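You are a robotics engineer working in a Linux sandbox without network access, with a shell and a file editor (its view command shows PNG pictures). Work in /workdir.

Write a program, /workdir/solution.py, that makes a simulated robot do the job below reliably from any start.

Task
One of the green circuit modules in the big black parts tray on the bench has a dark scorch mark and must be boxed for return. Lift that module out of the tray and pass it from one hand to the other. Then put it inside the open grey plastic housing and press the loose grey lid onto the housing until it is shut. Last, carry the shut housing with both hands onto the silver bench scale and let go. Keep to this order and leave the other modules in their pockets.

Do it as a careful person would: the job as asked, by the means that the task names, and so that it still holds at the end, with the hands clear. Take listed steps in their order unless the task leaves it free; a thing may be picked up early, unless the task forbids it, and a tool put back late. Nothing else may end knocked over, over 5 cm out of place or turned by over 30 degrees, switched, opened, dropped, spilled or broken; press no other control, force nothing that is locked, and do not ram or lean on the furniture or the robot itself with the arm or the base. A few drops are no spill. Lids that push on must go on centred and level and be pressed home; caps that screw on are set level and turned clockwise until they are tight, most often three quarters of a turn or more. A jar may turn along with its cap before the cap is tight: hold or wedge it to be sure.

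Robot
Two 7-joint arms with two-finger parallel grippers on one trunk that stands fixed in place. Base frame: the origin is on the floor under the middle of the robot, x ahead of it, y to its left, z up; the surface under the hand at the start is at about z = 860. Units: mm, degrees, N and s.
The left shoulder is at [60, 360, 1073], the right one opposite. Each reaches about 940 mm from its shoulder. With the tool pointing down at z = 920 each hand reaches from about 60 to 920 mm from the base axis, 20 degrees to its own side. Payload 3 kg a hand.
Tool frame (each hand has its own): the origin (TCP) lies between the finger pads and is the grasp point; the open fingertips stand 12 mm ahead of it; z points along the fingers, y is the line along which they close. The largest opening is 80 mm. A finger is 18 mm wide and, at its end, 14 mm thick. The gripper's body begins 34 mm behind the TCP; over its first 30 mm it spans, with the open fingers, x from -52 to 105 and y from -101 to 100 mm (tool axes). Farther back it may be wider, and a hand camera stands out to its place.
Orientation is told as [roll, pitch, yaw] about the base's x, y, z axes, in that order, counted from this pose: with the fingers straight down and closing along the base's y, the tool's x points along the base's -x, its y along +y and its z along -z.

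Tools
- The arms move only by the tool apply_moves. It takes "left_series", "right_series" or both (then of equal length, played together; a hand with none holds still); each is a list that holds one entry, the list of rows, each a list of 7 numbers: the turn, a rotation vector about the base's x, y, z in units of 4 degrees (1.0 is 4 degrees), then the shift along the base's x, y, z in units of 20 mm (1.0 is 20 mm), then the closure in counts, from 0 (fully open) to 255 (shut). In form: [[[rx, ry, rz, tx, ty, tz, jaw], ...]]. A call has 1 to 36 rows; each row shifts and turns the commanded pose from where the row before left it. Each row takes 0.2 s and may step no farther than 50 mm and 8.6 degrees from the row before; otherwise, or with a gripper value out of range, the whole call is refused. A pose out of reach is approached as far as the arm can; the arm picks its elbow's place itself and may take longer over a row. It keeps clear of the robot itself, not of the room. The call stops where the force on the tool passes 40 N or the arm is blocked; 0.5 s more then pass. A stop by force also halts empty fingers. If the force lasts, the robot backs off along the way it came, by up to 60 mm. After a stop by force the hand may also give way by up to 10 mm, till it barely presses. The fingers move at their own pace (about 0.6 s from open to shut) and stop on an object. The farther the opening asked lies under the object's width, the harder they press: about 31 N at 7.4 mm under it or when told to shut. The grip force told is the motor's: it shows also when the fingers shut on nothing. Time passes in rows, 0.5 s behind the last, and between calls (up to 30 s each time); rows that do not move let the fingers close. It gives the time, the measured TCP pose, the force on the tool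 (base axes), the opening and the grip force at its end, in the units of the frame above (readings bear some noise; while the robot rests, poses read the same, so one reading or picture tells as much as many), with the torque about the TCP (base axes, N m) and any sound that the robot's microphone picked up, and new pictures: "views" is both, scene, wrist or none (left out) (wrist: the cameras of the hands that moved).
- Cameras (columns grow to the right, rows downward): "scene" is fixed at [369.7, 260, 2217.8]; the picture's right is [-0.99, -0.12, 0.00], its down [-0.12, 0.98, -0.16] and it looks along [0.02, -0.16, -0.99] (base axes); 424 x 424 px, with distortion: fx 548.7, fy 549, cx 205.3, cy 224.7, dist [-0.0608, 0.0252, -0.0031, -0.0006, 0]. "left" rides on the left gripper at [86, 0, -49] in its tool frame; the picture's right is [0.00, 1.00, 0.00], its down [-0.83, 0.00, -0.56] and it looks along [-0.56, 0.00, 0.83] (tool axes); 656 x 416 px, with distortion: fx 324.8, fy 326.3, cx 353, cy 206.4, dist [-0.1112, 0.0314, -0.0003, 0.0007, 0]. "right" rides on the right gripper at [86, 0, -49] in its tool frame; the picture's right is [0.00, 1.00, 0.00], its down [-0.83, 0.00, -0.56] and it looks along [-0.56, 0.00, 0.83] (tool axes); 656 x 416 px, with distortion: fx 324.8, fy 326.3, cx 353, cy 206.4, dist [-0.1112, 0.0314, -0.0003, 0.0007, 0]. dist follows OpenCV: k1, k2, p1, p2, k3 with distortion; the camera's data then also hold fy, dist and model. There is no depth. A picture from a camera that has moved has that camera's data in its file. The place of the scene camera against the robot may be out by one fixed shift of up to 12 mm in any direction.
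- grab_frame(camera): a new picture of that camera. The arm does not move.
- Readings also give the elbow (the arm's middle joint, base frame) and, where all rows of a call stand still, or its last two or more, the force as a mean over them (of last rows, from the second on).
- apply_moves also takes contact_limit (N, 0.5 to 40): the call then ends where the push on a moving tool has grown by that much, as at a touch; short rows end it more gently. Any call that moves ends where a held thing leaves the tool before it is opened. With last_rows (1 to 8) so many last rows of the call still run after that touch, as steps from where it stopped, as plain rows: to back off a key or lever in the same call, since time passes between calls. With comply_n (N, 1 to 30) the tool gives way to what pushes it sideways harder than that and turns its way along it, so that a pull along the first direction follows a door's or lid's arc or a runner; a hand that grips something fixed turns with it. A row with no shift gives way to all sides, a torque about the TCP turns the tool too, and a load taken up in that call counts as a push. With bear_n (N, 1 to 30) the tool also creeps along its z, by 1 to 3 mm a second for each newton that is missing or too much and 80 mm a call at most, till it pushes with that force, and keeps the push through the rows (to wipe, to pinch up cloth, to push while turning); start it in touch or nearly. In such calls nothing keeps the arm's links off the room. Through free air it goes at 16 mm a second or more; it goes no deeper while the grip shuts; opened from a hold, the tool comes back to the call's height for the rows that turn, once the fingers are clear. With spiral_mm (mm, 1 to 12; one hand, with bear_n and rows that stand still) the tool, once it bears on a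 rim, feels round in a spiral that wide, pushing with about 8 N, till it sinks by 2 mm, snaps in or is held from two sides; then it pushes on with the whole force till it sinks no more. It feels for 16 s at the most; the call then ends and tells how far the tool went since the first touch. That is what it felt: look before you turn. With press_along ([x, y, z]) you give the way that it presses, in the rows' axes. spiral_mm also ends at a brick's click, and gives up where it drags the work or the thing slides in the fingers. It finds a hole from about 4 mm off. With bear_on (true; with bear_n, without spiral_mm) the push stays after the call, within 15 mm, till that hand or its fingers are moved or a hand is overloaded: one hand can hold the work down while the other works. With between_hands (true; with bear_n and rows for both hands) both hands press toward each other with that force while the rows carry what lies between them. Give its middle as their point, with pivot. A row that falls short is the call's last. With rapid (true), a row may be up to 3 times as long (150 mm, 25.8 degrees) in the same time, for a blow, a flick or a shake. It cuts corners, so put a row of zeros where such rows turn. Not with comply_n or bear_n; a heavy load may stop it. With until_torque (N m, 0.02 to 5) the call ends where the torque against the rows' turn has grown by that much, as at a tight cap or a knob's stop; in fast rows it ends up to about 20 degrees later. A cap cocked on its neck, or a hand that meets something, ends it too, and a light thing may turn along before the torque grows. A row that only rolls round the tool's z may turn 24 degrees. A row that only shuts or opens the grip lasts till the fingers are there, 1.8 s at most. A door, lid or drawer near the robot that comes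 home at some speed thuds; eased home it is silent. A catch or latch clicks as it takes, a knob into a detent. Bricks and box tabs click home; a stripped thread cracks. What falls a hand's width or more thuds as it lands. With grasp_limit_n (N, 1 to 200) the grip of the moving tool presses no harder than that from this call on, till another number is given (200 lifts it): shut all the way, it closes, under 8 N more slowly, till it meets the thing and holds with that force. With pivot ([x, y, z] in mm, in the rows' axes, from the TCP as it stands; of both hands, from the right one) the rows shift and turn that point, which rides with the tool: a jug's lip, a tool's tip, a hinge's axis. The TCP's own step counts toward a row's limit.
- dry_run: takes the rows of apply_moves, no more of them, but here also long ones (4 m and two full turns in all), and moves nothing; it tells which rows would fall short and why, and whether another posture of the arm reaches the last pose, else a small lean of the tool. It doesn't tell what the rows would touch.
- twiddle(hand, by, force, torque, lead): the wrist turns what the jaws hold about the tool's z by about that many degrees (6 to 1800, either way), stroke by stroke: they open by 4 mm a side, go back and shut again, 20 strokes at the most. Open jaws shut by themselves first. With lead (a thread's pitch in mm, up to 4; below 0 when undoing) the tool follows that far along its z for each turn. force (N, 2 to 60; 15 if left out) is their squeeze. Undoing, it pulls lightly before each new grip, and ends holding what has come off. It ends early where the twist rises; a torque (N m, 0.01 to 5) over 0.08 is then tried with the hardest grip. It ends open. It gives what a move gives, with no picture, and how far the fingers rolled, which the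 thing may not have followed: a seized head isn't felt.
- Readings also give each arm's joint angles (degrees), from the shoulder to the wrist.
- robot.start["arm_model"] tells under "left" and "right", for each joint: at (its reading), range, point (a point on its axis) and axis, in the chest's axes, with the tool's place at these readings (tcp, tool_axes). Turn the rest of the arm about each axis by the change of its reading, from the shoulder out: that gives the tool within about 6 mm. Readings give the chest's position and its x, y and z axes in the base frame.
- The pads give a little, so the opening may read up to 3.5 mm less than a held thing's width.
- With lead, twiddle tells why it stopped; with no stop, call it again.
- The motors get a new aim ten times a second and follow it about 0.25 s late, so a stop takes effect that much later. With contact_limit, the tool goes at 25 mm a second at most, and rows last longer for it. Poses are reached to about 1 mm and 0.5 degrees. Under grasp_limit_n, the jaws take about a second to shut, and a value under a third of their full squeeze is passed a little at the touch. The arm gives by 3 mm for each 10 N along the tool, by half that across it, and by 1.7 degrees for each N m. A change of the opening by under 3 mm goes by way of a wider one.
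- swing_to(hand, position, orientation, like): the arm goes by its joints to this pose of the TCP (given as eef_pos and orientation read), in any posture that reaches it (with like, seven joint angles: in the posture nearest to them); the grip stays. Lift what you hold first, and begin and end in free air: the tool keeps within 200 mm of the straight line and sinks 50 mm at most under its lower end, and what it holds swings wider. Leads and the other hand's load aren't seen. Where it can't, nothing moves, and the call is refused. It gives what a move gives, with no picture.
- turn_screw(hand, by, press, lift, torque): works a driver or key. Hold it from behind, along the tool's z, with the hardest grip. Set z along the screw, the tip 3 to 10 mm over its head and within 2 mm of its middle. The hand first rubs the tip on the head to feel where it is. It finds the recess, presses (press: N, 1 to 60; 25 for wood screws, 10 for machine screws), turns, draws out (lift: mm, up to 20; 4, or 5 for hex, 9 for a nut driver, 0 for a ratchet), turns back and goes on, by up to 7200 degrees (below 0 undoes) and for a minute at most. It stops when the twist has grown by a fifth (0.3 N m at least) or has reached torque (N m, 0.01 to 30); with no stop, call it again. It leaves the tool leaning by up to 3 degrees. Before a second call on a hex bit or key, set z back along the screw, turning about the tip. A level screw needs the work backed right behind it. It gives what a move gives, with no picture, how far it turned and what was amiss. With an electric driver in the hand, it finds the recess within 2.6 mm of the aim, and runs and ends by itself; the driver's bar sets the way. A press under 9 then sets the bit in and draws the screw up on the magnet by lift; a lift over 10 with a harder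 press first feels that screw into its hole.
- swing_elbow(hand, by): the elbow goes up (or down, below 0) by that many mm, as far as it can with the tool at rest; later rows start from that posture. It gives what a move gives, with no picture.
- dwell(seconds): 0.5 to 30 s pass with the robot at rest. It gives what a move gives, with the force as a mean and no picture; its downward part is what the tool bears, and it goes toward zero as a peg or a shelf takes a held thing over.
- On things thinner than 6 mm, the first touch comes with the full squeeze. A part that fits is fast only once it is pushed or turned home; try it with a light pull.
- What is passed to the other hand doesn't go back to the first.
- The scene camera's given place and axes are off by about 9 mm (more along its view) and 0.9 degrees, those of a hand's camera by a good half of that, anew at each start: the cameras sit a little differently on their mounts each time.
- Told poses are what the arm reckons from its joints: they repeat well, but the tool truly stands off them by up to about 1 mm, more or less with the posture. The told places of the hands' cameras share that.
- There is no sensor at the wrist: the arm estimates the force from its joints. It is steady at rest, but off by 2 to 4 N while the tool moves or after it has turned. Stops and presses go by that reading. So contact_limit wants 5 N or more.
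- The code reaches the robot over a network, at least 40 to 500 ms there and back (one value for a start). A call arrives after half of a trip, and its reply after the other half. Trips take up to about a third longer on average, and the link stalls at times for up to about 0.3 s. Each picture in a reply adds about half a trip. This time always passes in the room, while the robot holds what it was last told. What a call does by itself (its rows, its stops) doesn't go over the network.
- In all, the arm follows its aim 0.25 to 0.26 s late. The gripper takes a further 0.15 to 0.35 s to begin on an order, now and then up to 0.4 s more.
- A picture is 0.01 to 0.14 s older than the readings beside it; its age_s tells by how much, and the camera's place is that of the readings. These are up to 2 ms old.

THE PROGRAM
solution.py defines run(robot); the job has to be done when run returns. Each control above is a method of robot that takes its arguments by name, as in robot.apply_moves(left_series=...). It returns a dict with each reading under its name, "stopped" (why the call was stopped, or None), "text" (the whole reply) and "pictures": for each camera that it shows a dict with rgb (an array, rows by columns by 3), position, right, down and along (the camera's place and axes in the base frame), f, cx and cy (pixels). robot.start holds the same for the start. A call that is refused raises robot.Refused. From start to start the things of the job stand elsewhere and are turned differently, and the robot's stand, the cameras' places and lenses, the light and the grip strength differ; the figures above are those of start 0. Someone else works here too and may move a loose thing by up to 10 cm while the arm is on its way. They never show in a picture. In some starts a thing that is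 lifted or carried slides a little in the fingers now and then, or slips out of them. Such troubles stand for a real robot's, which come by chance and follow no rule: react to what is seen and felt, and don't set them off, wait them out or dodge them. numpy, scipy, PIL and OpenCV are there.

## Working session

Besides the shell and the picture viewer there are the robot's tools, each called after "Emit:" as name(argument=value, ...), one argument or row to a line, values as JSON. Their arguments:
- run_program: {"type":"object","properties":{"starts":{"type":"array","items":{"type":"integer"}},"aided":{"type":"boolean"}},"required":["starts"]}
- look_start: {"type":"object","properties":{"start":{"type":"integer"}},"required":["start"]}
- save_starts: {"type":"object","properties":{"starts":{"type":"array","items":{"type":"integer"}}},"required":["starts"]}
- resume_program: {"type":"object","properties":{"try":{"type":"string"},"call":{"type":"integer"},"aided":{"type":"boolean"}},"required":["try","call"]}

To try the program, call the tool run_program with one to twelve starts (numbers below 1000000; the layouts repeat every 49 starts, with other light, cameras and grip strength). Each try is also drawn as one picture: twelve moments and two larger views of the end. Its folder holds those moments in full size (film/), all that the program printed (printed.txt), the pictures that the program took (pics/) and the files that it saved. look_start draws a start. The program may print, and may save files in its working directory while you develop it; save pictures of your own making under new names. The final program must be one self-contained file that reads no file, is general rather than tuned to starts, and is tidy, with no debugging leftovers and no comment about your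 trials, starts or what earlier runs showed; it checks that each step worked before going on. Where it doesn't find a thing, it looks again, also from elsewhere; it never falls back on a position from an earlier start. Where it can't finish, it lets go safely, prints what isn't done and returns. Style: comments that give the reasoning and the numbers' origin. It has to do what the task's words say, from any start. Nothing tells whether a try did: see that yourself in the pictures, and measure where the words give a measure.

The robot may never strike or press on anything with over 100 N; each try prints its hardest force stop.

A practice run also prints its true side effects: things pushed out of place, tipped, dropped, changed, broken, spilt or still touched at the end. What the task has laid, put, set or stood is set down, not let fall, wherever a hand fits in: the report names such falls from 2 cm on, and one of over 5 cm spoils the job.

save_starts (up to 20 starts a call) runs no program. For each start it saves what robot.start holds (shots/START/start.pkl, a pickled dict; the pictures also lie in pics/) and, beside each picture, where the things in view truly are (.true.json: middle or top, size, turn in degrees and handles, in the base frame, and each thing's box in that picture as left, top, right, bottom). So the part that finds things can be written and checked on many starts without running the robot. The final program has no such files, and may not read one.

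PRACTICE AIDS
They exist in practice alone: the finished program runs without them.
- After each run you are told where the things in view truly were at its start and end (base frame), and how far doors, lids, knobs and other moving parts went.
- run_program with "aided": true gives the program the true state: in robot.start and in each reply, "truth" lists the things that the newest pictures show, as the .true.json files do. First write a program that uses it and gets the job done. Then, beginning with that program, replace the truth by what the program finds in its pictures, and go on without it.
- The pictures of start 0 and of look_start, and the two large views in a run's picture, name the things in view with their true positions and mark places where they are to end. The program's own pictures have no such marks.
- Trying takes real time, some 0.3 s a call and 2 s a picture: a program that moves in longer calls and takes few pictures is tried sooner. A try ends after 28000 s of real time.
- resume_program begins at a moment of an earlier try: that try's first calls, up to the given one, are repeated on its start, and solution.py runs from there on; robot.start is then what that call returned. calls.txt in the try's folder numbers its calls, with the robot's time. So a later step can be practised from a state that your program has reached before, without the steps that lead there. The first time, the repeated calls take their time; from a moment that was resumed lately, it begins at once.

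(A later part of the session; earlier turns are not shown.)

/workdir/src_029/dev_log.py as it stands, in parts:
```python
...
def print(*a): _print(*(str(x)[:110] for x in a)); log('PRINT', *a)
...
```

View /workdir/view/end032.png

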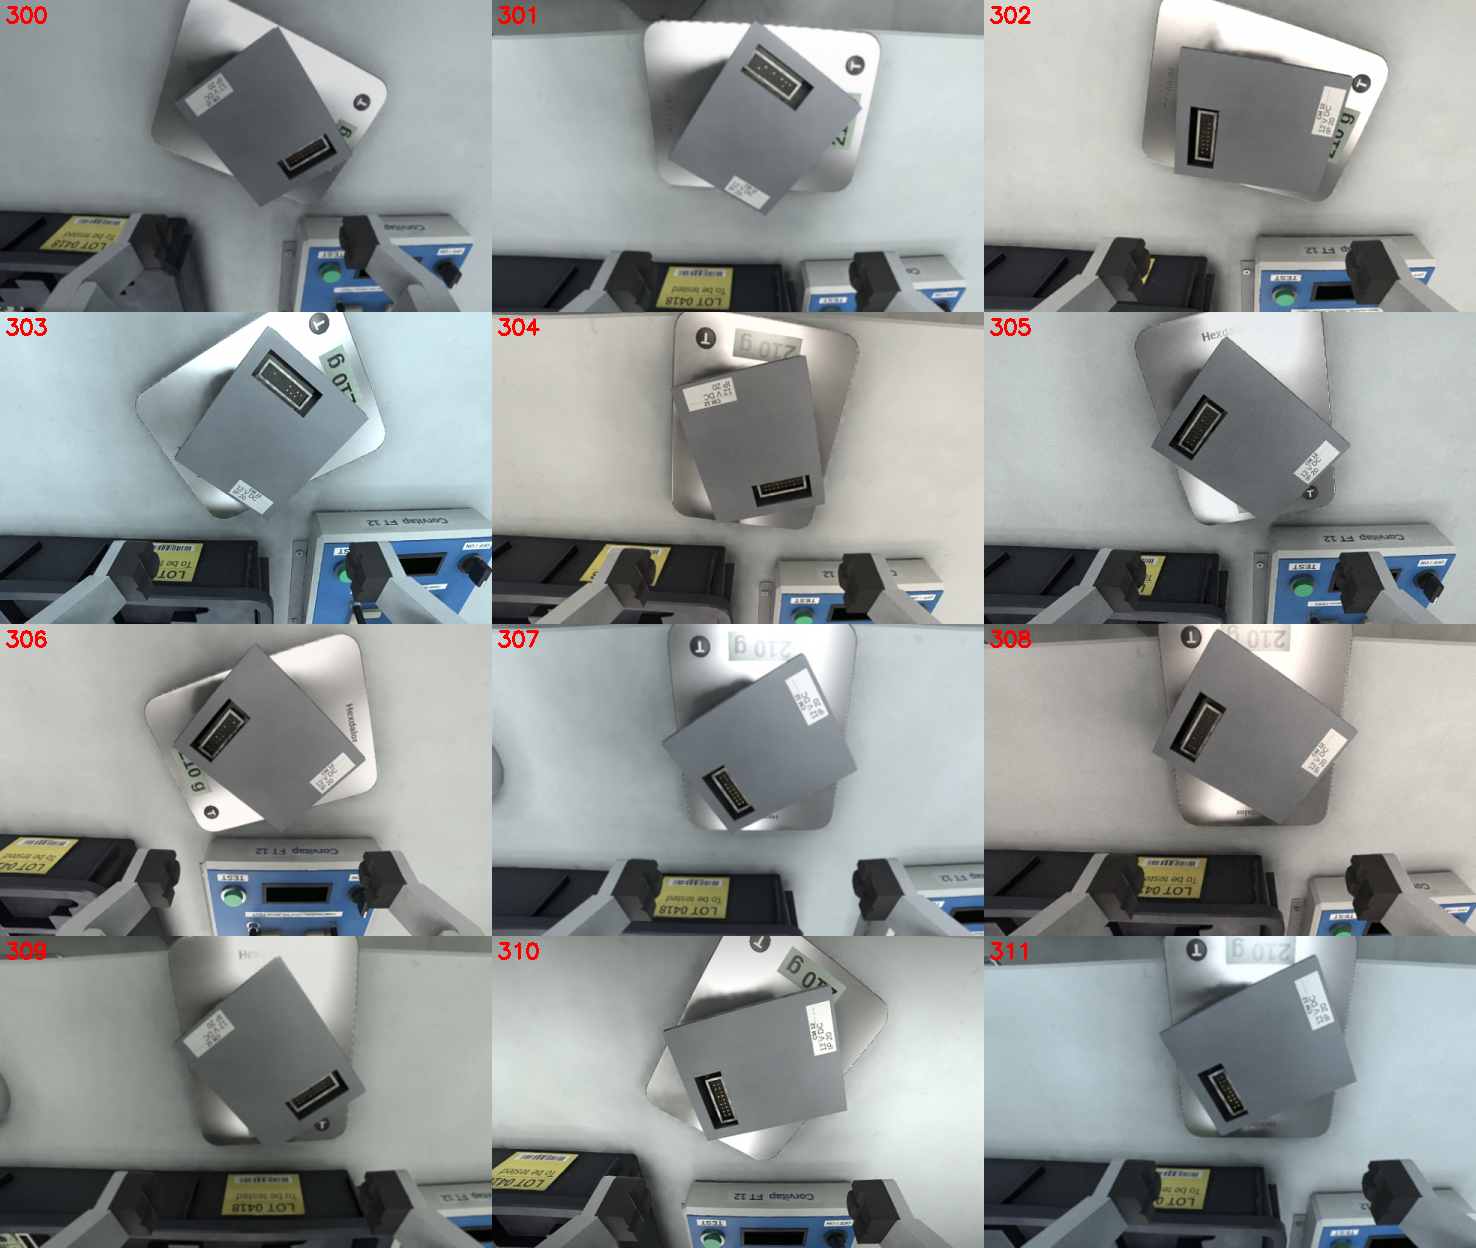

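View /workdir/runs/032_start302/film.png

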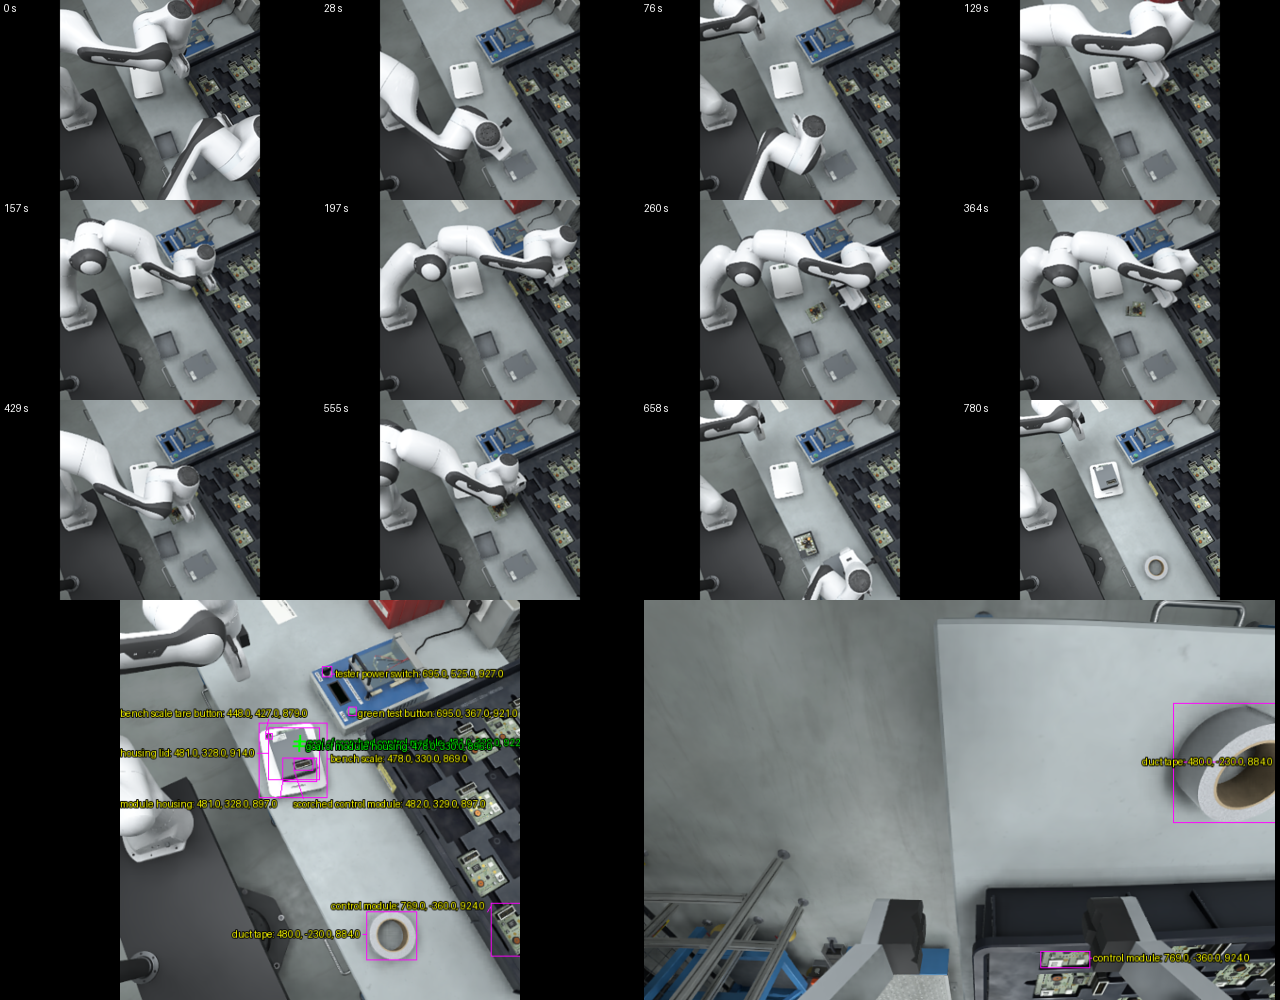

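```bash
cd /workdir; cat runs/032_start302/printed.txt; python3 - <<'EOF'
import cv2,glob,numpy as np,os
fs=sorted(glob.glob('/workdir/runs/032_start302/pics/*.png'))
print([os.path.basename(f)[:-4] for f in fs])
sel=fs[19:67:2]
ims=[]
for f in sel:
    im=cv2.resize(cv2.imread(f),(328,208),interpolation=cv2.INTER_AREA); cv2.putText(im,os.path.basename(f)[:-4],(5,18),0,0.55,(0,0,255),2); ims.append(im)
cv2.imwrite('/workdir/view/s302.png',np.vstack([np.hstack(ims[i:i+4]) for i in range(0,24,4)]))
EOF
```

```text
Setback: a move was stopped (stopped in row 7 (left hand): the held thing left the tool; the commanded pose is now the measured one)
Setback: a move was stopped (stopped in row 24 (left hand): the held thing left the tool; the commanded pose is now the measured one)
Setback: the module has slipped out of the left hand
Setback: the module met the housing on its way in
['000_left', '000_right', '000_scene', '003_left', '006_left', '008_left', '011_left', '013_left', '016_left', '018_left', '021_left', '025_right', '027_right', '030_right', '032_right', '035_right', '038_right', '042_left', '046_right', '048_right', '052_left', '054_left', '058_right', '061_left', '064_left', '067_left', '078_left', '081_left', '083_left', '085_left', '088_left', '090_left', '092_left', '095_left', '099_left', '111_left', '113_left', '115_left', '117_left', '120_left', '122_left', '124_left', '128_left', '142_left', '144_left', '146_left', '149_left', '163_left', '165_left', '167_left', '170_left', '172_left', '174_left', '176_left', '180_left', '193_left', '195_left', '198_left', '201_left', '210_right', '212_right', '220_right', '221_right', '228_left', '231_right', '232_right', '236_right', '240_right', '242_right', '244_right', '246_right', '248_right', '252_right', '258_right',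 '259_right', '274_left', '276_left', '281_left', '282_right', '290_left', '291_right', '300_left', '301_left']
```

View /workdir/view/s302.png

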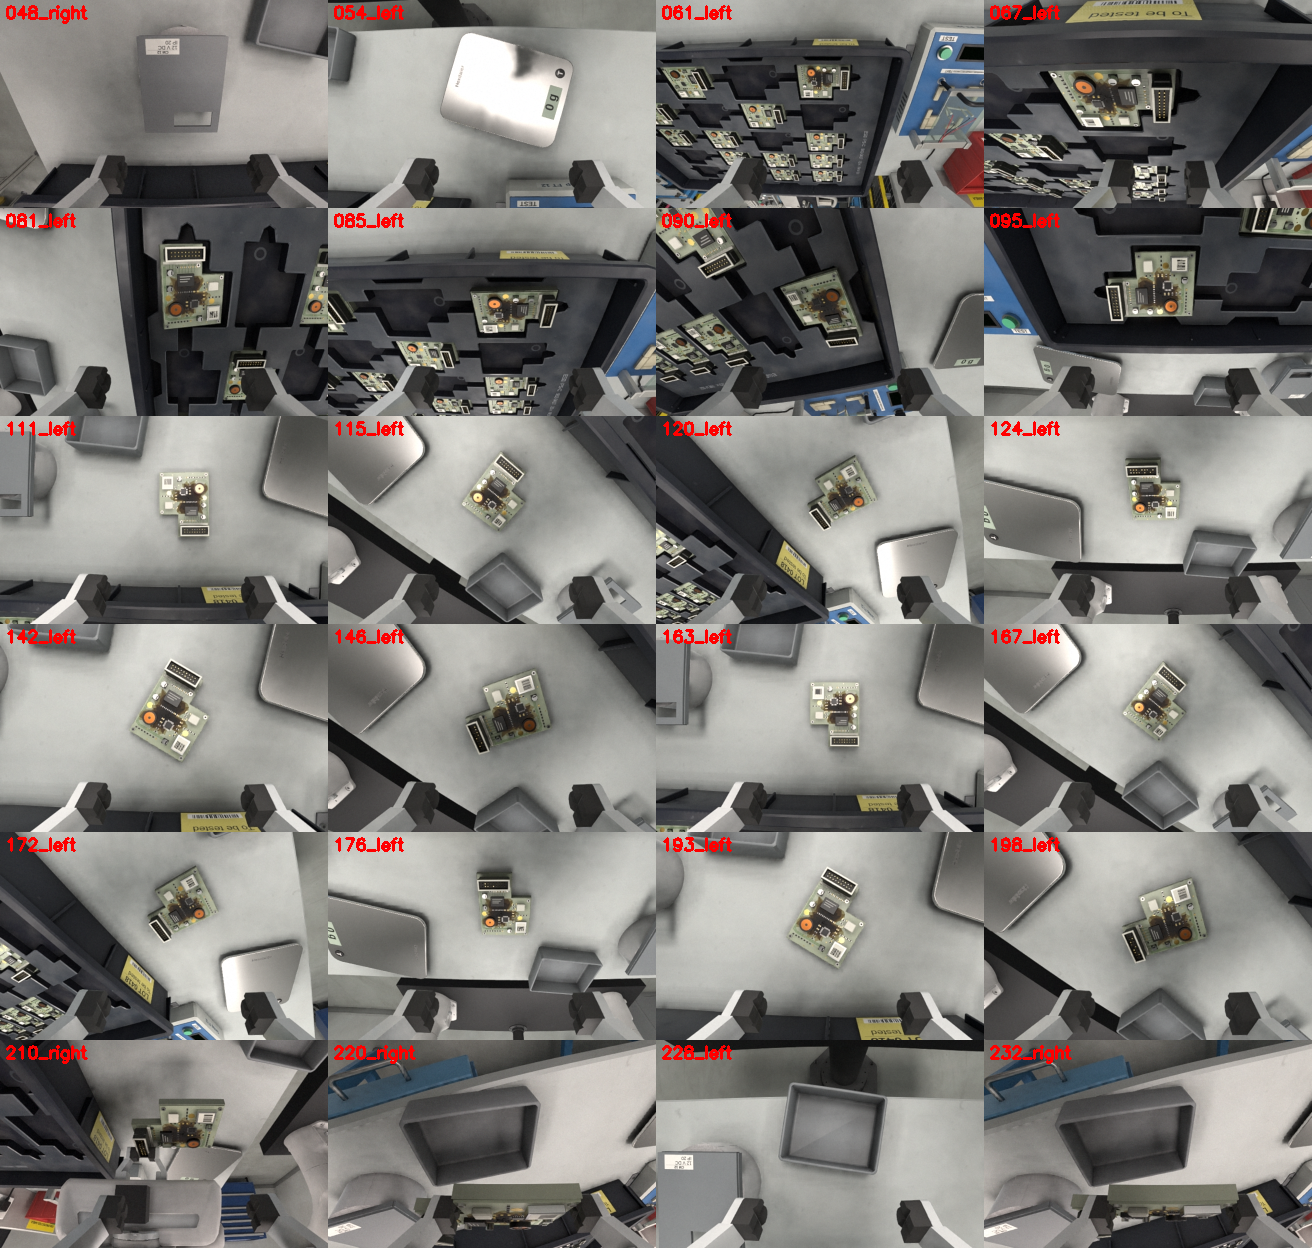

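Emit:
run_program(
  starts=[312,313,314,315,316,317,318,319,320,321,322,323],
)

```text
start 312: the program ran to its end; ended at 434 s after 154 calls; force stops 0; side effects: none; picture: runs/033_start312/film.png
truly, at the start (base frame, mm): scorched control module middle [684.0, 149.0, 924.0], turned 0.0 degrees; module housing middle [496.0, -38.0, 879.0], turned -150.0 degrees; bench scale middle [460.0, 500.0, 869.0], turned -54.0 degrees; control module middle [684.0, -172.0, 924.0], turned 0.0 degrees; housing lid middle [450.0, -230.0, 913.0], turned -90.0 degrees; control module middle [684.0, -331.0, 924.0], turned 0.0 degrees; green test button middle [645.0, 367.0, 921.0], slid to -0.0 (shut 0.0, open 4.0); duct tape middle [430.0, -230.0, 884.0], turned -90.0 degrees; yellow lot label middle [602.0, 174.0, 906.0], turned -90.0 degrees; control module middle [786.0, -331.0, 924.0], turned 0.0 degrees; bench scale tare button middle [423.0, 405.0, 879.0], slid to -0.0 (shut 0.0, open 2.0); tester power switch middle [645.0, 525.0, 927.0], turned to 0.0 degrees (shut 0.0, open 90.0); control module middle [787.0, -11.0, 924.0], turned 0.0 degrees; tester lid middle [796.0, 445.0, 963.0], turned to 0.0 degrees (shut 0.0, open 100.0); sprung test probes middle [785.0, 444.0, 935.0], slid to -0.0 (shut 0.0, open 5.0); control module middle [891.0, -172.0, 924.0], turned 0.0 degrees
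truly, at the end (base frame, mm): scorched control module middle [465.0, 504.0, 897.0], turned -151.0 degrees; module housing middle [465.0, 501.0, 897.0], turned -151.0 degrees; bench scale middle [460.0, 500.0, 869.0], turned -54.0 degrees; housing lid middle [465.0, 501.0, 914.0], turned -151.0 degrees; bench scale tare button middle [423.0, 405.0, 879.0], slid to -0.0 (shut 0.0, open 2.0); tester power switch middle [645.0, 525.0, 927.0], turned to 0.0 degrees (shut 0.0, open 90.0); green test button middle [645.0, 367.0, 921.0], slid to -0.0 (shut 0.0, open 4.0); duct tape middle [430.0, -230.0, 884.0], turned -90.0 degrees; control module middle [684.0, -331.0, 924.0], turned 0.0 degrees; tester lid middle [796.0, 445.0, 963.0], turned to 0.0 degrees (shut 0.0, open 100.0); sprung test probes middle [785.0, 444.0, 935.0], slid to -0.0 (shut 0.0, open 5.0); control module middle [786.0, -331.0, 924.0], turned 0.0 degrees; yellow lot label middle [602.0, 174.0, 906.0], turned -90.0 degrees
truly, parts that move: green test button slides from 0 (shut) to 4 (open) mm: -0 at the start, -0 to -0 on the way, -0 at the end; bench scale tare button slides from 0 (shut) to 2 (open) mm: -0 at the start, -0 to -0 on the way, -0 at the end; tester power switch turns from 0 (shut) to 90 (open) degrees: 0 at the start, 0 to 0 on the way, 0 at the end; tester lid turns from 0 (shut) to 100 (open) degrees: 0 at the start, 0 to 0 on the way, 0 at the end; sprung test probes slides from 0 (shut) to 5 (open) mm: -0 at the start, -0 to -0 on the way, -0 at the end; right bench drawer slides from 0 (shut) to 220 (open) mm: 0 at the start, 0 to 0 on the way, 0 at the end; middle bench drawer slides from 0 (shut) to 220 (open) mm: 0 at the start, 0 to 0 on the way, 0 at the end

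start 313: the program ran to its end; ended at 344 s after 139 calls; force stops 0; side effects: none; picture: runs/033_start313/film.png
truly, at the start (base frame, mm): scorched control module middle [727.0, 120.0, 924.0], turned 0.0 degrees; module housing middle [392.0, 28.0, 879.0], turned -100.0 degrees; bench scale middle [452.0, 395.0, 869.0], turned -100.0 degrees; control module middle [727.0, -201.0, 924.0], turned 0.0 degrees; control module middle [830.0, -40.0, 924.0], turned 0.0 degrees; housing lid middle [450.0, -230.0, 913.0], turned -90.0 degrees; control module middle [727.0, -360.0, 924.0], turned 0.0 degrees; green test button middle [645.0, 367.0, 921.0], slid to -0.0 (shut 0.0, open 4.0); yellow lot label middle [645.0, 145.0, 906.0], turned -90.0 degrees; duct tape middle [430.0, -230.0, 884.0], turned -90.0 degrees; bench scale tare button middle [358.0, 355.0, 879.0], slid to -0.0 (shut 0.0, open 2.0); control module middle [829.0, -360.0, 924.0], turned 0.0 degrees; control module middle [934.0, -201.0, 924.0], turned 0.0 degrees; bench parts tray middle [933.0, -120.0, 912.0], turned 0.0 degrees; tester power switch middle [645.0, 525.0, 927.0], turned to 0.0 degrees (shut 0.0, open 90.0); tester lid middle [796.0, 445.0, 963.0], turned to 0.0 degrees (shut 0.0, open 100.0)
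truly, at the end (base frame, mm): scorched control module middle [453.0, 395.0, 897.0], turned -128.0 degrees; module housing middle [454.0, 394.0, 897.0], turned -128.0 degrees; bench scale middle [452.0, 395.0, 869.0], turned -100.0 degrees; housing lid middle [454.0, 394.0, 914.0], turned -128.0 degrees; tester power switch middle [645.0, 525.0, 927.0], turned to 0.0 degrees (shut 0.0, open 90.0); bench scale tare button middle [358.0, 355.0, 879.0], slid to -0.0 (shut 0.0, open 2.0); green test button middle [645.0, 367.0, 921.0], slid to -0.0 (shut 0.0, open 4.0); duct tape middle [430.0, -230.0, 884.0], turned -90.0 degrees; control module middle [727.0, -360.0, 924.0], turned 0.0 degrees; tester lid middle [796.0, 445.0, 963.0], turned to 0.0 degrees (shut 0.0, open 100.0)
truly, parts that move: green test button slides from 0 (shut) to 4 (open) mm: -0 at the start, -0 to -0 on the way, -0 at the end; bench scale tare button slides from 0 (shut) to 2 (open) mm: -0 at the start, -0 to -0 on the way, -0 at the end; tester power switch turns from 0 (shut) to 90 (open) degrees: 0 at the start, 0 to 0 on the way, 0 at the end; tester lid turns from 0 (shut) to 100 (open) degrees: 0 at the start, 0 to 0 on the way, 0 at the end; sprung test probes slides from 0 (shut) to 5 (open) mm: -0 at the start, -0 to -0 on the way, -0 at the end; right bench drawer slides from 0 (shut) to 220 (open) mm: 0 at the start, 0 to 0 on the way, 0 at the end

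start 314: the program ran to its end; ended at 436 s after 167 calls; force stops 0; side effects: none; picture: runs/033_start314/film.png
truly, at the start (base frame, mm): scorched control module middle [634.0, 137.0, 924.0], turned 0.0 degrees; module housing middle [400.0, -3.0, 879.0], turned -90.0 degrees; bench scale middle [388.0, 179.0, 869.0], turned 104.0 degrees; control module middle [634.0, -343.0, 924.0], turned 0.0 degrees; control module middle [634.0, -184.0, 924.0], turned 0.0 degrees; control module middle [736.0, -343.0, 924.0], turned 0.0 degrees; yellow lot label middle [552.0, 162.0, 906.0], turned -90.0 degrees; control module middle [840.0, -344.0, 924.0], turned 0.0 degrees; control module middle [841.0, -184.0, 924.0], turned 0.0 degrees; green test button middle [595.0, 467.0, 921.0], slid to -0.0 (shut 0.0, open 4.0); bench scale tare button middle [459.0, 253.0, 879.0], slid to -0.0 (shut 0.0, open 2.0); control module middle [737.0, -23.0, 924.0], turned 0.0 degrees; control module middle [840.0, 136.0, 924.0], turned 0.0 degrees; tester lid middle [746.0, 545.0, 963.0], turned to 0.0 degrees (shut 0.0, open 100.0); housing lid middle [400.0, -130.0, 913.0], turned -90.0 degrees; bench parts tray middle [840.0, -103.0, 912.0], turned 0.0 degrees
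truly, at the end (base frame, mm): scorched control module middle [387.0, 173.0, 897.0], turned -62.0 degrees; module housing middle [387.0, 174.0, 897.0], turned -61.0 degrees; bench scale middle [388.0, 179.0, 869.0], turned 103.0 degrees; green test button middle [595.0, 467.0, 921.0], slid to -0.0 (shut 0.0, open 4.0); control module middle [634.0, -343.0, 924.0], turned 0.0 degrees; tester lid middle [746.0, 545.0, 963.0], turned to 0.0 degrees (shut 0.0, open 100.0); bench scale tare button middle [459.0, 253.0, 879.0], slid to -0.0 (shut 0.0, open 2.0); control module middle [736.0, -343.0, 924.0], turned 0.0 degrees; housing lid middle [387.0, 174.0, 914.0], turned -62.0 degrees; control module middle [634.0, -184.0, 924.0], turned 0.0 degrees; duct tape middle [380.0, -130.0, 884.0], turned -90.0 degrees; yellow lot label middle [552.0, 162.0, 906.0], turned -90.0 degrees
truly, parts that move: green test button slides from 0 (shut) to 4 (open) mm: -0 at the start, -0 to -0 on the way, -0 at the end; bench scale tare button slides from 0 (shut) to 2 (open) mm: -0 at the start, -0 to -0 on the way, -0 at the end; tester lid turns from 0 (shut) to 100 (open) degrees: 0 at the start, 0 to 0 on the way, 0 at the end; sprung test probes slides from 0 (shut) to 5 (open) mm: -0 at the start, -0 to -0 on the way, -0 at the end; right bench drawer slides from 0 (shut) to 220 (open) mm: 0 at the start, 0 to 0 on the way, 0 at the end; tester power switch turns from 0 (shut) to 90 (open) degrees: 0 at the start, 0 to 0 on the way, 0 at the end

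start 315: the program ran to its end; ended at 465 s after 166 calls; force stops 0; side effects: none; picture: runs/033_start315/film.png
truly, at the start (base frame, mm): scorched control module middle [684.0, 110.0, 924.0], turned 0.0 degrees; module housing middle [478.0, -20.0, 879.0], turned 80.0 degrees; bench scale middle [404.0, 455.0, 869.0], turned -22.0 degrees; control module middle [684.0, -211.0, 924.0], turned 0.0 degrees; housing lid middle [450.0, -180.0, 913.0], turned -90.0 degrees; green test button middle [645.0, 417.0, 921.0], slid to -0.0 (shut 0.0, open 4.0); control module middle [684.0, -370.0, 924.0], turned 0.0 degrees; duct tape middle [430.0, -180.0, 884.0], turned -90.0 degrees; control module middle [787.0, -50.0, 924.0], turned 0.0 degrees; yellow lot label middle [602.0, 135.0, 906.0], turned -90.0 degrees; control module middle [786.0, -370.0, 924.0], turned 0.0 degrees; control module middle [891.0, -211.0, 924.0], turned 0.0 degrees; tester lid middle [796.0, 495.0, 963.0], turned to 0.0 degrees (shut 0.0, open 100.0); tester power switch middle [645.0, 575.0, 927.0], turned to 0.0 degrees (shut 0.0, open 90.0); bench parts tray middle [890.0, -130.0, 912.0], turned 0.0 degrees; sprung test probes middle [785.0, 494.0, 935.0], slid to -0.0 (shut 0.0, open 5.0)
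truly, at the end (base frame, mm): scorched control module middle [405.0, 458.0, 897.0], turned -137.0 degrees; module housing middle [405.0, 456.0, 897.0], turned 42.0 degrees; bench scale middle [404.0, 455.0, 869.0], turned -22.0 degrees; housing lid middle [405.0, 456.0, 914.0], turned -137.0 degrees; bench scale tare button middle [423.0, 355.0, 879.0], slid to -0.0 (shut 0.0, open 2.0); tester power switch middle [645.0, 575.0, 927.0], turned to 0.0 degrees (shut 0.0, open 90.0); green test button middle [645.0, 417.0, 921.0], slid to -0.0 (shut 0.0, open 4.0); control module middle [684.0, -370.0, 924.0], turned 0.0 degrees; duct tape middle [430.0, -180.0, 884.0], turned -90.0 degrees; tester lid middle [796.0, 495.0, 963.0], turned to 0.0 degrees (shut 0.0, open 100.0); control module middle [786.0, -370.0, 924.0], turned 0.0 degrees; control module middle [684.0, -211.0, 924.0], turned 0.0 degrees
truly, parts that move: green test button slides from 0 (shut) to 4 (open) mm: -0 at the start, -0 to -0 on the way, -0 at the end; tester lid turns from 0 (shut) to 100 (open) degrees: 0 at the start, 0 to 0 on the way, 0 at the end; tester power switch turns from 0 (shut) to 90 (open) degrees: 0 at the start, 0 to 0 on the way, 0 at the end; sprung test probes slides from 0 (shut) to 5 (open) mm: -0 at the start, -0 to -0 on the way, -0 at the end; bench scale tare button slides from 0 (shut) to 2 (open) mm: -0 at the start, -0 to -0 on the way, -0 at the end
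Setback: the left hand has missed the housing

start 316: the program ran to its end; ended at 365 s after 137 calls; force stops 0; side effects: none; picture: runs/033_start316/film.png
truly, at the start (base frame, mm): scorched control module middle [684.0, 53.0, 924.0], turned 0.0 degrees; module housing middle [355.0, -80.0, 879.0], turned -102.0 degrees; bench scale middle [429.0, 130.0, 869.0], turned 163.0 degrees; housing lid middle [450.0, -230.0, 913.0], turned -90.0 degrees; green test button middle [645.0, 367.0, 921.0], slid to -0.0 (shut 0.0, open 4.0); duct tape middle [430.0, -230.0, 884.0], turned -90.0 degrees; yellow lot label middle [602.0, 78.0, 906.0], turned -90.0 degrees; control module middle [684.0, -268.0, 924.0], turned 0.0 degrees; tester lid middle [796.0, 445.0, 963.0], turned to 0.0 degrees (shut 0.0, open 100.0); sprung test probes middle [785.0, 444.0, 935.0], slid to -0.0 (shut 0.0, open 5.0); bench scale tare button middle [401.0, 228.0, 879.0], slid to -0.0 (shut 0.0, open 2.0); tester power switch middle [645.0, 525.0, 927.0], turned to 0.0 degrees (shut 0.0, open 90.0); control module middle [684.0, -427.0, 924.0], turned 0.0 degrees; control module middle [787.0, -107.0, 924.0], turned 0.0 degrees; control module middle [890.0, 52.0, 924.0], turned 0.0 degrees
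truly, at the end (base frame, mm): scorched control module middle [431.0, 130.0, 897.0], turned -115.0 degrees; module housing middle [431.0, 128.0, 897.0], turned -115.0 degrees; bench scale middle [429.0, 130.0, 869.0], turned 163.0 degrees; control module middle [684.0, -427.0, 924.0], turned 0.0 degrees; green test button middle [645.0, 367.0, 921.0], slid to -0.0 (shut 0.0, open 4.0); duct tape middle [430.0, -230.0, 884.0], turned -90.0 degrees; bench scale tare button middle [401.0, 228.0, 879.0], slid to -0.0 (shut 0.0, open 2.0); control module middle [684.0, -268.0, 924.0], turned 0.0 degrees; tester lid middle [796.0, 445.0, 963.0], turned to 0.0 degrees (shut 0.0, open 100.0); control module middle [786.0, -427.0, 924.0], turned 0.0 degrees; housing lid middle [431.0, 128.0, 914.0], turned -115.0 degrees
truly, parts that move: green test button slides from 0 (shut) to 4 (open) mm: -0 at the start, -0 to -0 on the way, -0 at the end; tester lid turns from 0 (shut) to 100 (open) degrees: 0 at the start, 0 to 0 on the way, 0 at the end; sprung test probes slides from 0 (shut) to 5 (open) mm: -0 at the start, -0 to -0 on the way, -0 at the end; bench scale tare button slides from 0 (shut) to 2 (open) mm: -0 at the start, -0 to -0 on the way, -0 at the end; tester power switch turns from 0 (shut) to 90 (open) degrees: 0 at the start, 0 to 0 on the way, 0 at the end; right bench drawer slides from 0 (shut) to 220 (open) mm: 0 at the start, 0 to 0 on the way, 0 at the end

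start 317: the program ran to its end; ended at 365 s after 140 calls; force stops 0; side effects: none; picture: runs/033_start317/film.png
truly, at the start (base frame, mm): scorched control module middle [685.0, 220.0, 924.0], turned 0.0 degrees; module housing middle [395.0, 96.0, 879.0], turned -11.0 degrees; bench scale middle [349.0, 393.0, 869.0], turned 150.0 degrees; housing lid middle [400.0, -130.0, 913.0], turned -90.0 degrees; yellow lot label middle [603.0, 245.0, 906.0], turned -90.0 degrees; green test button middle [595.0, 467.0, 921.0], slid to -0.0 (shut 0.0, open 4.0); control module middle [685.0, -101.0, 924.0], turned 0.0 degrees; duct tape middle [380.0, -130.0, 884.0], turned -90.0 degrees; control module middle [788.0, 60.0, 924.0], turned 0.0 degrees; control module middle [685.0, -260.0, 924.0], turned 0.0 degrees; tester power switch middle [595.0, 625.0, 927.0], turned to 0.0 degrees (shut 0.0, open 90.0); tester lid middle [746.0, 545.0, 963.0], turned to 0.0 degrees (shut 0.0, open 100.0); sprung test probes middle [735.0, 544.0, 935.0], slid to -0.0 (shut 0.0, open 5.0); control module middle [787.0, -260.0, 924.0], turned 0.0 degrees
truly, at the end (base frame, mm): scorched control module middle [349.0, 400.0, 897.0], turned 152.0 degrees; module housing middle [348.0, 399.0, 897.0], turned -28.0 degrees; bench scale middle [349.0, 393.0, 869.0], turned 150.0 degrees; housing lid middle [348.0, 399.0, 914.0], turned 152.0 degrees; bench scale tare button middle [344.0, 495.0, 879.0], slid to -0.0 (shut 0.0, open 2.0); green test button middle [595.0, 467.0, 921.0], slid to -0.0 (shut 0.0, open 4.0); tester power switch middle [595.0, 625.0, 927.0], turned to 0.0 degrees (shut 0.0, open 90.0); tester lid middle [746.0, 545.0, 963.0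], turned to 0.0 degrees (shut 0.0, open 100.0); sprung test probes middle [735.0, 544.0, 935.0], slid to -0.0 (shut 0.0, open 5.0); yellow lot label middle [603.0, 245.0, 906.0], turned -90.0 degrees; control module middle [685.0, -260.0, 924.0], turned 0.0 degrees; duct tape middle [380.0, -130.0, 884.0], turned -90.0 degrees
truly, parts that move: green test button slides from 0 (shut) to 4 (open) mm: -0 at the start, -0 to -0 on the way, -0 at the end; tester power switch turns from 0 (shut) to 90 (open) degrees: 0 at the start, 0 to 0 on the way, 0 at the end; tester lid turns from 0 (shut) to 100 (open) degrees: 0 at the start, 0 to 0 on the way, 0 at the end; sprung test probes slides from 0 (shut) to 5 (open) mm: -0 at the start, -0 to -0 on the way, -0 at the end; bench scale tare button slides from 0 (shut) to 2 (open) mm: -0 at the start, -0 to -0 on the way, -0 at the end; right bench drawer slides from 0 (shut) to 220 (open) mm: 0 at the start, 0 to 0 on the way, 0 at the end

start 318: the program ran to its end; ended at 453 s after 152 calls; force stops 0; side effects: none; picture: runs/033_start318/film.png
truly, at the start (base frame, mm): scorched control module middle [634.0, 139.0, 924.0], turned 0.0 degrees; module housing middle [349.0, 46.0, 879.0], turned 118.0 degrees; bench scale middle [360.0, 460.0, 869.0], turned -14.0 degrees; housing lid middle [400.0, -130.0, 913.0], turned -90.0 degrees; bench scale tare button middle [392.0, 363.0, 879.0], slid to -0.0 (shut 0.0, open 2.0); green test button middle [595.0, 467.0, 921.0], slid to -0.0 (shut 0.0, open 4.0); duct tape middle [380.0, -130.0, 884.0], turned -90.0 degrees; control module middle [634.0, -182.0, 924.0], turned 0.0 degrees; yellow lot label middle [552.0, 164.0, 906.0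], turned -90.0 degrees; control module middle [737.0, -21.0, 924.0], turned 0.0 degrees; tester power switch middle [595.0, 625.0, 927.0], turned to 0.0 degrees (shut 0.0, open 90.0); tester lid middle [746.0, 545.0, 963.0], turned to 0.0 degrees (shut 0.0, open 100.0); sprung test probes middle [734.0, 545.0, 935.0], slid to -0.0 (shut 0.0, open 5.0)
truly, at the end (base frame, mm): scorched control module middle [357.0, 454.0, 897.0], turned -47.0 degrees; module housing middle [358.0, 455.0, 897.0], turned 133.0 degrees; bench scale middle [360.0, 460.0, 869.0], turned -14.0 degrees; housing lid middle [358.0, 455.0, 914.0], turned -47.0 degrees; green test button middle [595.0, 467.0, 921.0], slid to -0.0 (shut 0.0, open 4.0); tester power switch middle [595.0, 625.0, 927.0], turned to 0.0 degrees (shut 0.0, open 90.0); bench scale tare button middle [392.0, 363.0, 879.0], slid to -0.0 (shut 0.0, open 2.0); control module middle [634.0, -341.0, 924.0], turned 0.0 degrees; tester lid middle [746.0, 545.0, 963.0], turned to 0.0 degrees (shut 0.0, open 100.0); control module middle [736.0, -341.0, 924.0], turned 0.0 degrees; control module middle [634.0, -182.0, 924.0], turned 0.0 degrees; duct tape middle [380.0, -130.0, 884.0], turned -90.0 degrees; yellow lot label middle [552.0, 164.0, 906.0], turned -90.0 degrees
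truly, parts that move: bench scale tare button slides from 0 (shut) to 2 (open) mm: -0 at the start, -0 to -0 on the way, -0 at the end; green test button slides from 0 (shut) to 4 (open) mm: -0 at the start, -0 to -0 on the way, -0 at the end; tester power switch turns from 0 (shut) to 90 (open) degrees: 0 at the start, 0 to 0 on the way, 0 at the end; tester lid turns from 0 (shut) to 100 (open) degrees: 0 at the start, 0 to 0 on the way, 0 at the end; sprung test probes slides from 0 (shut) to 5 (open) mm: -0 at the start, -0 to -0 on the way, -0 at the end; right bench drawer slides from 0 (shut) to 220 (open) mm: 0 at the start, 0 to 0 on the way, 0 at the end

start 319: the program ran to its end; ended at 513 s after 186 calls; force stops 0; side effects: none; picture: runs/033_start319/film.png
truly, at the start (base frame, mm): scorched control module middle [778.0, 220.0, 924.0], turned 0.0 degrees; module housing middle [492.0, 155.0, 879.0], turned 47.0 degrees; bench scale middle [523.0, 421.0, 869.0], turned -31.0 degrees; housing lid middle [500.0, -130.0, 913.0], turned -90.0 degrees; duct tape middle [480.0, -130.0, 884.0], turned -90.0 degrees; control module middle [778.0, -101.0, 924.0], turned 0.0 degrees; bench scale tare button middle [526.0, 319.0, 879.0], slid to -0.0 (shut 0.0, open 2.0); green test button middle [695.0, 467.0, 921.0], slid to -0.0 (shut 0.0, open 4.0); control module middle [778.0, -260.0, 924.0], turned 0.0 degrees; yellow lot label middle [696.0, 245.0, 906.0], turned -90.0 degrees; tester power switch middle [695.0, 625.0, 927.0], turned to 0.0 degrees (shut 0.0, open 90.0); control module middle [881.0, 60.0, 924.0], turned 0.0 degrees; control module middle [880.0, -260.0, 924.0], turned 0.0 degrees; tester lid middle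 [846.0, 545.0, 963.0], turned to 0.0 degrees (shut 0.0, open 100.0); sprung test probes middle [835.0, 544.0, 935.0], slid to -0.0 (shut 0.0, open 5.0)
truly, at the end (base frame, mm): scorched control module middle [499.0, 467.0, 897.0], turned 37.0 degrees; module housing middle [497.0, 470.0, 897.0], turned 36.0 degrees; bench scale middle [495.0, 466.0, 869.0], turned -29.0 degrees; housing lid middle [497.0, 470.0, 914.0], turned 36.0 degrees; bench scale tare button middle [501.0, 364.0, 879.0], slid to -0.0 (shut 0.0, open 2.0); green test button middle [695.0, 467.0, 921.0], slid to -0.0 (shut 0.0, open 4.0); tester power switch middle [695.0, 625.0, 927.0], turned to 0.0 degrees (shut 0.0, open 90.0); duct tape middle [480.0, -130.0, 884.0], turned -90.0 degrees; yellow lot label middle [696.0, 245.0, 906.0], turned -90.0 degrees
truly, parts that move: bench scale tare button slides from 0 (shut) to 2 (open) mm: -0 at the start, -0 to -0 on the way, -0 at the end; green test button slides from 0 (shut) to 4 (open) mm: -0 at the start, -0 to -0 on the way, -0 at the end; tester power switch turns from 0 (shut) to 90 (open) degrees: 0 at the start, 0 to 0 on the way, 0 at the end; tester lid turns from 0 (shut) to 100 (open) degrees: 0 at the start, 0 to 0 on the way, 0 at the end; sprung test probes slides from 0 (shut) to 5 (open) mm: -0 at the start, -0 to -0 on the way, -0 at the end
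Setback: the housing does not stand on the scale

start 320: the program ran to its end; ended at 388 s after 152 calls; force stops 0; side effects: none; picture: runs/033_start320/film.png
truly, at the start (base frame, mm): scorched control module middle [734.0, 52.0, 924.0], turned 0.0 degrees; module housing middle [541.0, -72.0, 879.0], turned -61.0 degrees; bench scale middle [472.0, 264.0, 869.0], turned 119.0 degrees; housing lid middle [500.0, -230.0, 913.0], turned -90.0 degrees; duct tape middle [480.0, -230.0, 884.0], turned -90.0 degrees; green test button middle [695.0, 367.0, 921.0], slid to -0.0 (shut 0.0, open 4.0); bench scale tare button middle [521.0, 354.0, 879.0], slid to -0.0 (shut 0.0, open 2.0); control module middle [734.0, -269.0, 924.0], turned 0.0 degrees; tester power switch middle [695.0, 525.0, 927.0], turned to 0.0 degrees (shut 0.0, open 90.0); yellow lot label middle [652.0, 77.0, 906.0], turned -90.0 degrees; tester lid middle [846.0, 445.0, 963.0], turned to 0.0 degrees (shut 0.0, open 100.0); sprung test probes middle [834.0, 445.0, 935.0], slid to -0.0 (shut 0.0, open 5.0); control module middle [734.0, -428.0, 924.0], turned 0.0 degrees; control module middle [837.0, -108.0, 924.0], turned 0.0 degrees
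truly, at the end (base frame, mm): scorched control module middle [477.0, 265.0, 897.0], turned 140.0 degrees; module housing middle [476.0, 264.0, 897.0], turned -41.0 degrees; bench scale middle [472.0, 264.0, 869.0], turned 119.0 degrees; bench scale tare button middle [521.0, 354.0, 879.0], slid to -0.0 (shut 0.0, open 2.0); tester power switch middle [695.0, 525.0, 927.0], turned to 0.0 degrees (shut 0.0, open 90.0); housing lid middle [476.0, 264.0, 914.0], turned 139.0 degrees; duct tape middle [480.0, -230.0, 884.0], turned -90.0 degrees; green test button middle [695.0, 367.0, 921.0], slid to -0.0 (shut 0.0, open 4.0); control module middle [734.0, -428.0, 924.0], turned 0.0 degrees; control module middle [734.0, -269.0, 924.0], turned 0.0 degrees
truly, parts that move: green test button slides from 0 (shut) to 4 (open) mm: -0 at the start, -0 to -0 on the way, -0 at the end; bench scale tare button slides from 0 (shut) to 2 (open) mm: -0 at the start, -0 to -0 on the way, -0 at the end; tester power switch turns from 0 (shut) to 90 (open) degrees: 0 at the start, 0 to 0 on the way, 0 at the end; tester lid turns from 0 (shut) to 100 (open) degrees: 0 at the start, 0 to 0 on the way, 0 at the end; sprung test probes slides from 0 (shut) to 5 (open) mm: -0 at the start, -0 to -0 on the way, -0 at the end

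start 321: the program ran to its end; ended at 395 s after 154 calls; force stops 0; side effects: none; picture: runs/033_start321/film.png
truly, at the start (base frame, mm): scorched control module middle [684.0, 208.0, 924.0], turned 0.0 degrees; module housing middle [421.0, 8.0, 879.0], turned -134.0 degrees; bench scale middle [462.0, 467.0, 869.0], turned -176.0 degrees; control module middle [684.0, -113.0, 924.0], turned 0.0 degrees; green test button middle [645.0, 417.0, 921.0], slid to -0.0 (shut 0.0, open 4.0); yellow lot label middle [602.0, 233.0, 906.0], turned -90.0 degrees; housing lid middle [450.0, -180.0, 913.0], turned -90.0 degrees; control module middle [787.0, 48.0, 924.0], turned 0.0 degrees; duct tape middle [430.0, -180.0, 884.0], turned -90.0 degrees; control module middle [684.0, -272.0, 924.0], turned 0.0 degrees; tester power switch middle [645.0, 575.0, 927.0], turned to 0.0 degrees (shut 0.0, open 90.0); tester lid middle [796.0, 495.0, 963.0], turned to 0.0 degrees (shut 0.0, open 100.0); sprung test probes middle [784.0, 495.0, 935.0], slid to -0.0 (shut 0.0, open 5.0); bench scale tare button middle [401.0, 549.0, 879.0], slid to -0.0 (shut 0.0, open 2.0); control module middle [786.0, -272.0, 924.0], turned 0.0 degrees; control module middle [891.0, -113.0, 924.0], turned 0.0 degrees
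truly, at the end (base frame, mm): scorched control module middle [466.0, 473.0, 897.0], turned -147.0 degrees; module housing middle [466.0, 472.0, 897.0], turned -147.0 degrees; bench scale middle [462.0, 467.0, 869.0], turned -176.0 degrees; housing lid middle [466.0, 472.0, 915.0], turned -147.0 degrees; bench scale tare button middle [401.0, 549.0, 879.0], slid to -0.0 (shut 0.0, open 2.0); tester power switch middle [645.0, 575.0, 927.0], turned to 0.0 degrees (shut 0.0, open 90.0); green test button middle [645.0, 417.0, 921.0], slid to -0.0 (shut 0.0, open 4.0); duct tape middle [430.0, -180.0, 884.0], turned -90.0 degrees; control module middle [684.0, -272.0, 924.0], turned 0.0 degrees; yellow lot label middle [602.0, 233.0, 906.0], turned -90.0 degrees; tester lid middle [796.0, 495.0, 963.0], turned to 0.0 degrees (shut 0.0, open 100.0); sprung test probes middle [784.0, 495.0, 935.0], slid to -0.0 (shut 0.0, open 5.0)
truly, parts that move: green test button slides from 0 (shut) to 4 (open) mm: -0 at the start, -0 to -0 on the way, -0 at the end; tester power switch turns from 0 (shut) to 90 (open) degrees: 0 at the start, 0 to 0 on the way, 0 at the end; tester lid turns from 0 (shut) to 100 (open) degrees: 0 at the start, 0 to 0 on the way, 0 at the end; sprung test probes slides from 0 (shut) to 5 (open) mm: -0 at the start, -0 to -0 on the way, -0 at the end; bench scale tare button slides from 0 (shut) to 2 (open) mm: -0 at the start, -0 to -0 on the way, -0 at the end; right bench drawer slides from 0 (shut) to 220 (open) mm: 0 at the start, 0 to 0 on the way, 0 at the end; middle bench drawer slides from 0 (shut) to 220 (open) mm: 0 at the start, 0 to 0 on the way, 0 at the end

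start 322: the program ran to its end; ended at 355 s after 137 calls; force stops 0; side effects: none; picture: runs/033_start322/film.png
truly, at the start (base frame, mm): scorched control module middle [626.0, 120.0, 924.0], turned 0.0 degrees; module housing middle [385.0, 21.0, 879.0], turned 15.0 degrees; bench scale middle [445.0, 410.0, 869.0], turned -89.0 degrees; green test button middle [645.0, 367.0, 921.0], slid to -0.0 (shut 0.0, open 4.0); yellow lot label middle [544.0, 145.0, 906.0], turned -90.0 degrees; bench scale tare button middle [360.0, 354.0, 879.0], slid to -0.0 (shut 0.0, open 2.0); control module middle [626.0, -201.0, 924.0], turned 0.0 degrees; tester power switch middle [645.0, 525.0, 927.0], turned to 0.0 degrees (shut 0.0, open 90.0); housing lid middle [450.0, -230.0, 913.0], turned -90.0 degrees; control module middle [729.0, -40.0, 924.0], turned 0.0 degrees; tester lid middle [796.0, 445.0, 963.0], turned to 0.0 degrees (shut 0.0, open 100.0); sprung test probes middle [785.0, 444.0, 935.0], slid to -0.0 (shut 0.0, open 5.0); duct tape middle [430.0, -230.0, 884.0], turned -90.0 degrees; control module middle [626.0, -360.0, 924.0], turned 0.0 degrees; control module middle [833.0, -201.0, 924.0], turned 0.0 degrees; control module middle [832.0, 119.0, 924.0], turned 0.0 degrees
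truly, at the end (base frame, mm): scorched control module middle [447.0, 414.0, 897.0], turned -162.0 degrees; module housing middle [447.0, 414.0, 897.0], turned 18.0 degrees; bench scale middle [445.0, 410.0, 869.0], turned -89.0 degrees; housing lid middle [447.0, 414.0, 914.0], turned -162.0 degrees; tester power switch middle [645.0, 525.0, 927.0], turned to 0.0 degrees (shut 0.0, open 90.0); bench scale tare button middle [360.0, 354.0, 879.0], slid to -0.0 (shut 0.0, open 2.0); control module middle [626.0, -360.0, 924.0], turned 0.0 degrees; green test button middle [645.0, 367.0, 921.0], slid to -0.0 (shut 0.0, open 4.0); duct tape middle [430.0, -230.0, 884.0], turned -90.0 degrees; control module middle [728.0, -360.0, 924.0], turned 0.0 degrees; control module middle [626.0, -201.0, 924.0], turned 0.0 degrees; tester lid middle [796.0, 445.0, 963.0], turned to 0.0 degrees (shut 0.0, open 100.0)
truly, parts that move: green test button slides from 0 (shut) to 4 (open) mm: -0 at the start, -0 to -0 on the way, -0 at the end; bench scale tare button slides from 0 (shut) to 2 (open) mm: -0 at the start, -0 to -0 on the way, -0 at the end; tester power switch turns from 0 (shut) to 90 (open) degrees: 0 at the start, 0 to 0 on the way, 0 at the end; tester lid turns from 0 (shut) to 100 (open) degrees: 0 at the start, 0 to 0 on the way, 0 at the end; sprung test probes slides from 0 (shut) to 5 (open) mm: -0 at the start, -0 to -0 on the way, -0 at the end; right bench drawer slides from 0 (shut) to 220 (open) mm: 0 at the start, 0 to 0 on the way, 0 at the end; middle bench drawer slides from 0 (shut) to 220 (open) mm: 0 at the start, 0 to 0 on the way, 0 at the end

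start 323: the program ran to its end; ended at 353 s after 138 calls; force stops 0; side effects: none; picture: runs/033_start323/film.png
truly, at the start (base frame, mm): scorched control module middle [637.0, 120.0, 924.0], turned 0.0 degrees; module housing middle [381.0, -7.0, 879.0], turned -152.0 degrees; bench scale middle [455.0, 455.0, 869.0], turned -97.0 degrees; control module middle [637.0, -201.0, 924.0], turned 0.0 degrees; control module middle [740.0, -40.0, 924.0], turned 0.0 degrees; housing lid middle [450.0, -230.0, 913.0], turned -90.0 degrees; control module middle [637.0, -360.0, 924.0], turned 0.0 degrees; yellow lot label middle [555.0, 145.0, 906.0], turned -90.0 degrees; bench scale tare button middle [363.0, 410.0, 879.0], slid to -0.0 (shut 0.0, open 2.0); green test button middle [645.0, 367.0, 921.0], slid to -0.0 (shut 0.0, open 4.0); control module middle [844.0, -201.0, 924.0], turned 0.0 degrees; control module middle [739.0, -360.0, 924.0], turned 0.0 degrees; duct tape middle [430.0, -230.0, 884.0], turned -90.0 degrees; bench parts tray middle [843.0, -120.0, 912.0], turned 0.0 degrees; control module middle [843.0, -361.0, 924.0], turned 0.0 degrees; tester power switch middle [645.0, 525.0, 927.0], turned to 0.0 degrees (shut 0.0, open 90.0)
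truly, at the end (base frame, mm): scorched control module middle [452.0, 468.0, 897.0], turned -151.0 degrees; module housing middle [451.0, 463.0, 897.0], turned -150.0 degrees; bench scale middle [455.0, 455.0, 869.0], turned -97.0 degrees; housing lid middle [451.0, 463.0, 914.0], turned -150.0 degrees; bench scale tare button middle [363.0, 410.0, 879.0], slid to -0.0 (shut 0.0, open 2.0); tester power switch middle [645.0, 525.0, 927.0], turned to 0.0 degrees (shut 0.0, open 90.0); control module middle [637.0, -360.0, 924.0], turned 0.0 degrees; green test button middle [645.0, 367.0, 921.0], slid to -0.0 (shut 0.0, open 4.0); duct tape middle [430.0, -230.0, 884.0], turned -90.0 degrees; control module middle [739.0, -360.0, 924.0], turned 0.0 degrees; tester lid middle [796.0, 445.0, 963.0], turned to 0.0 degrees (shut 0.0, open 100.0); control module middle [637.0, -201.0, 924.0], turned 0.0 degrees
truly, parts that move: bench scale tare button slides from 0 (shut) to 2 (open) mm: -0 at the start, -0 to -0 on the way, -0 at the end; green test button slides from 0 (shut) to 4 (open) mm: -0 at the start, -0 to -0 on the way, -0 at the end; tester power switch turns from 0 (shut) to 90 (open) degrees: 0 at the start, 0 to 0 on the way, 0 at the end; right bench drawer slides from 0 (shut) to 220 (open) mm: 0 at the start, 0 to 0 on the way, 0 at the end; tester lid turns from 0 (shut) to 100 (open) degrees: 0 at the start, 0 to 0 on the way, 0 at the end; sprung test probes slides from 0 (shut) to 5 (open) mm: -0 at the start, -0 to -0 on the way, -0 at the end
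```

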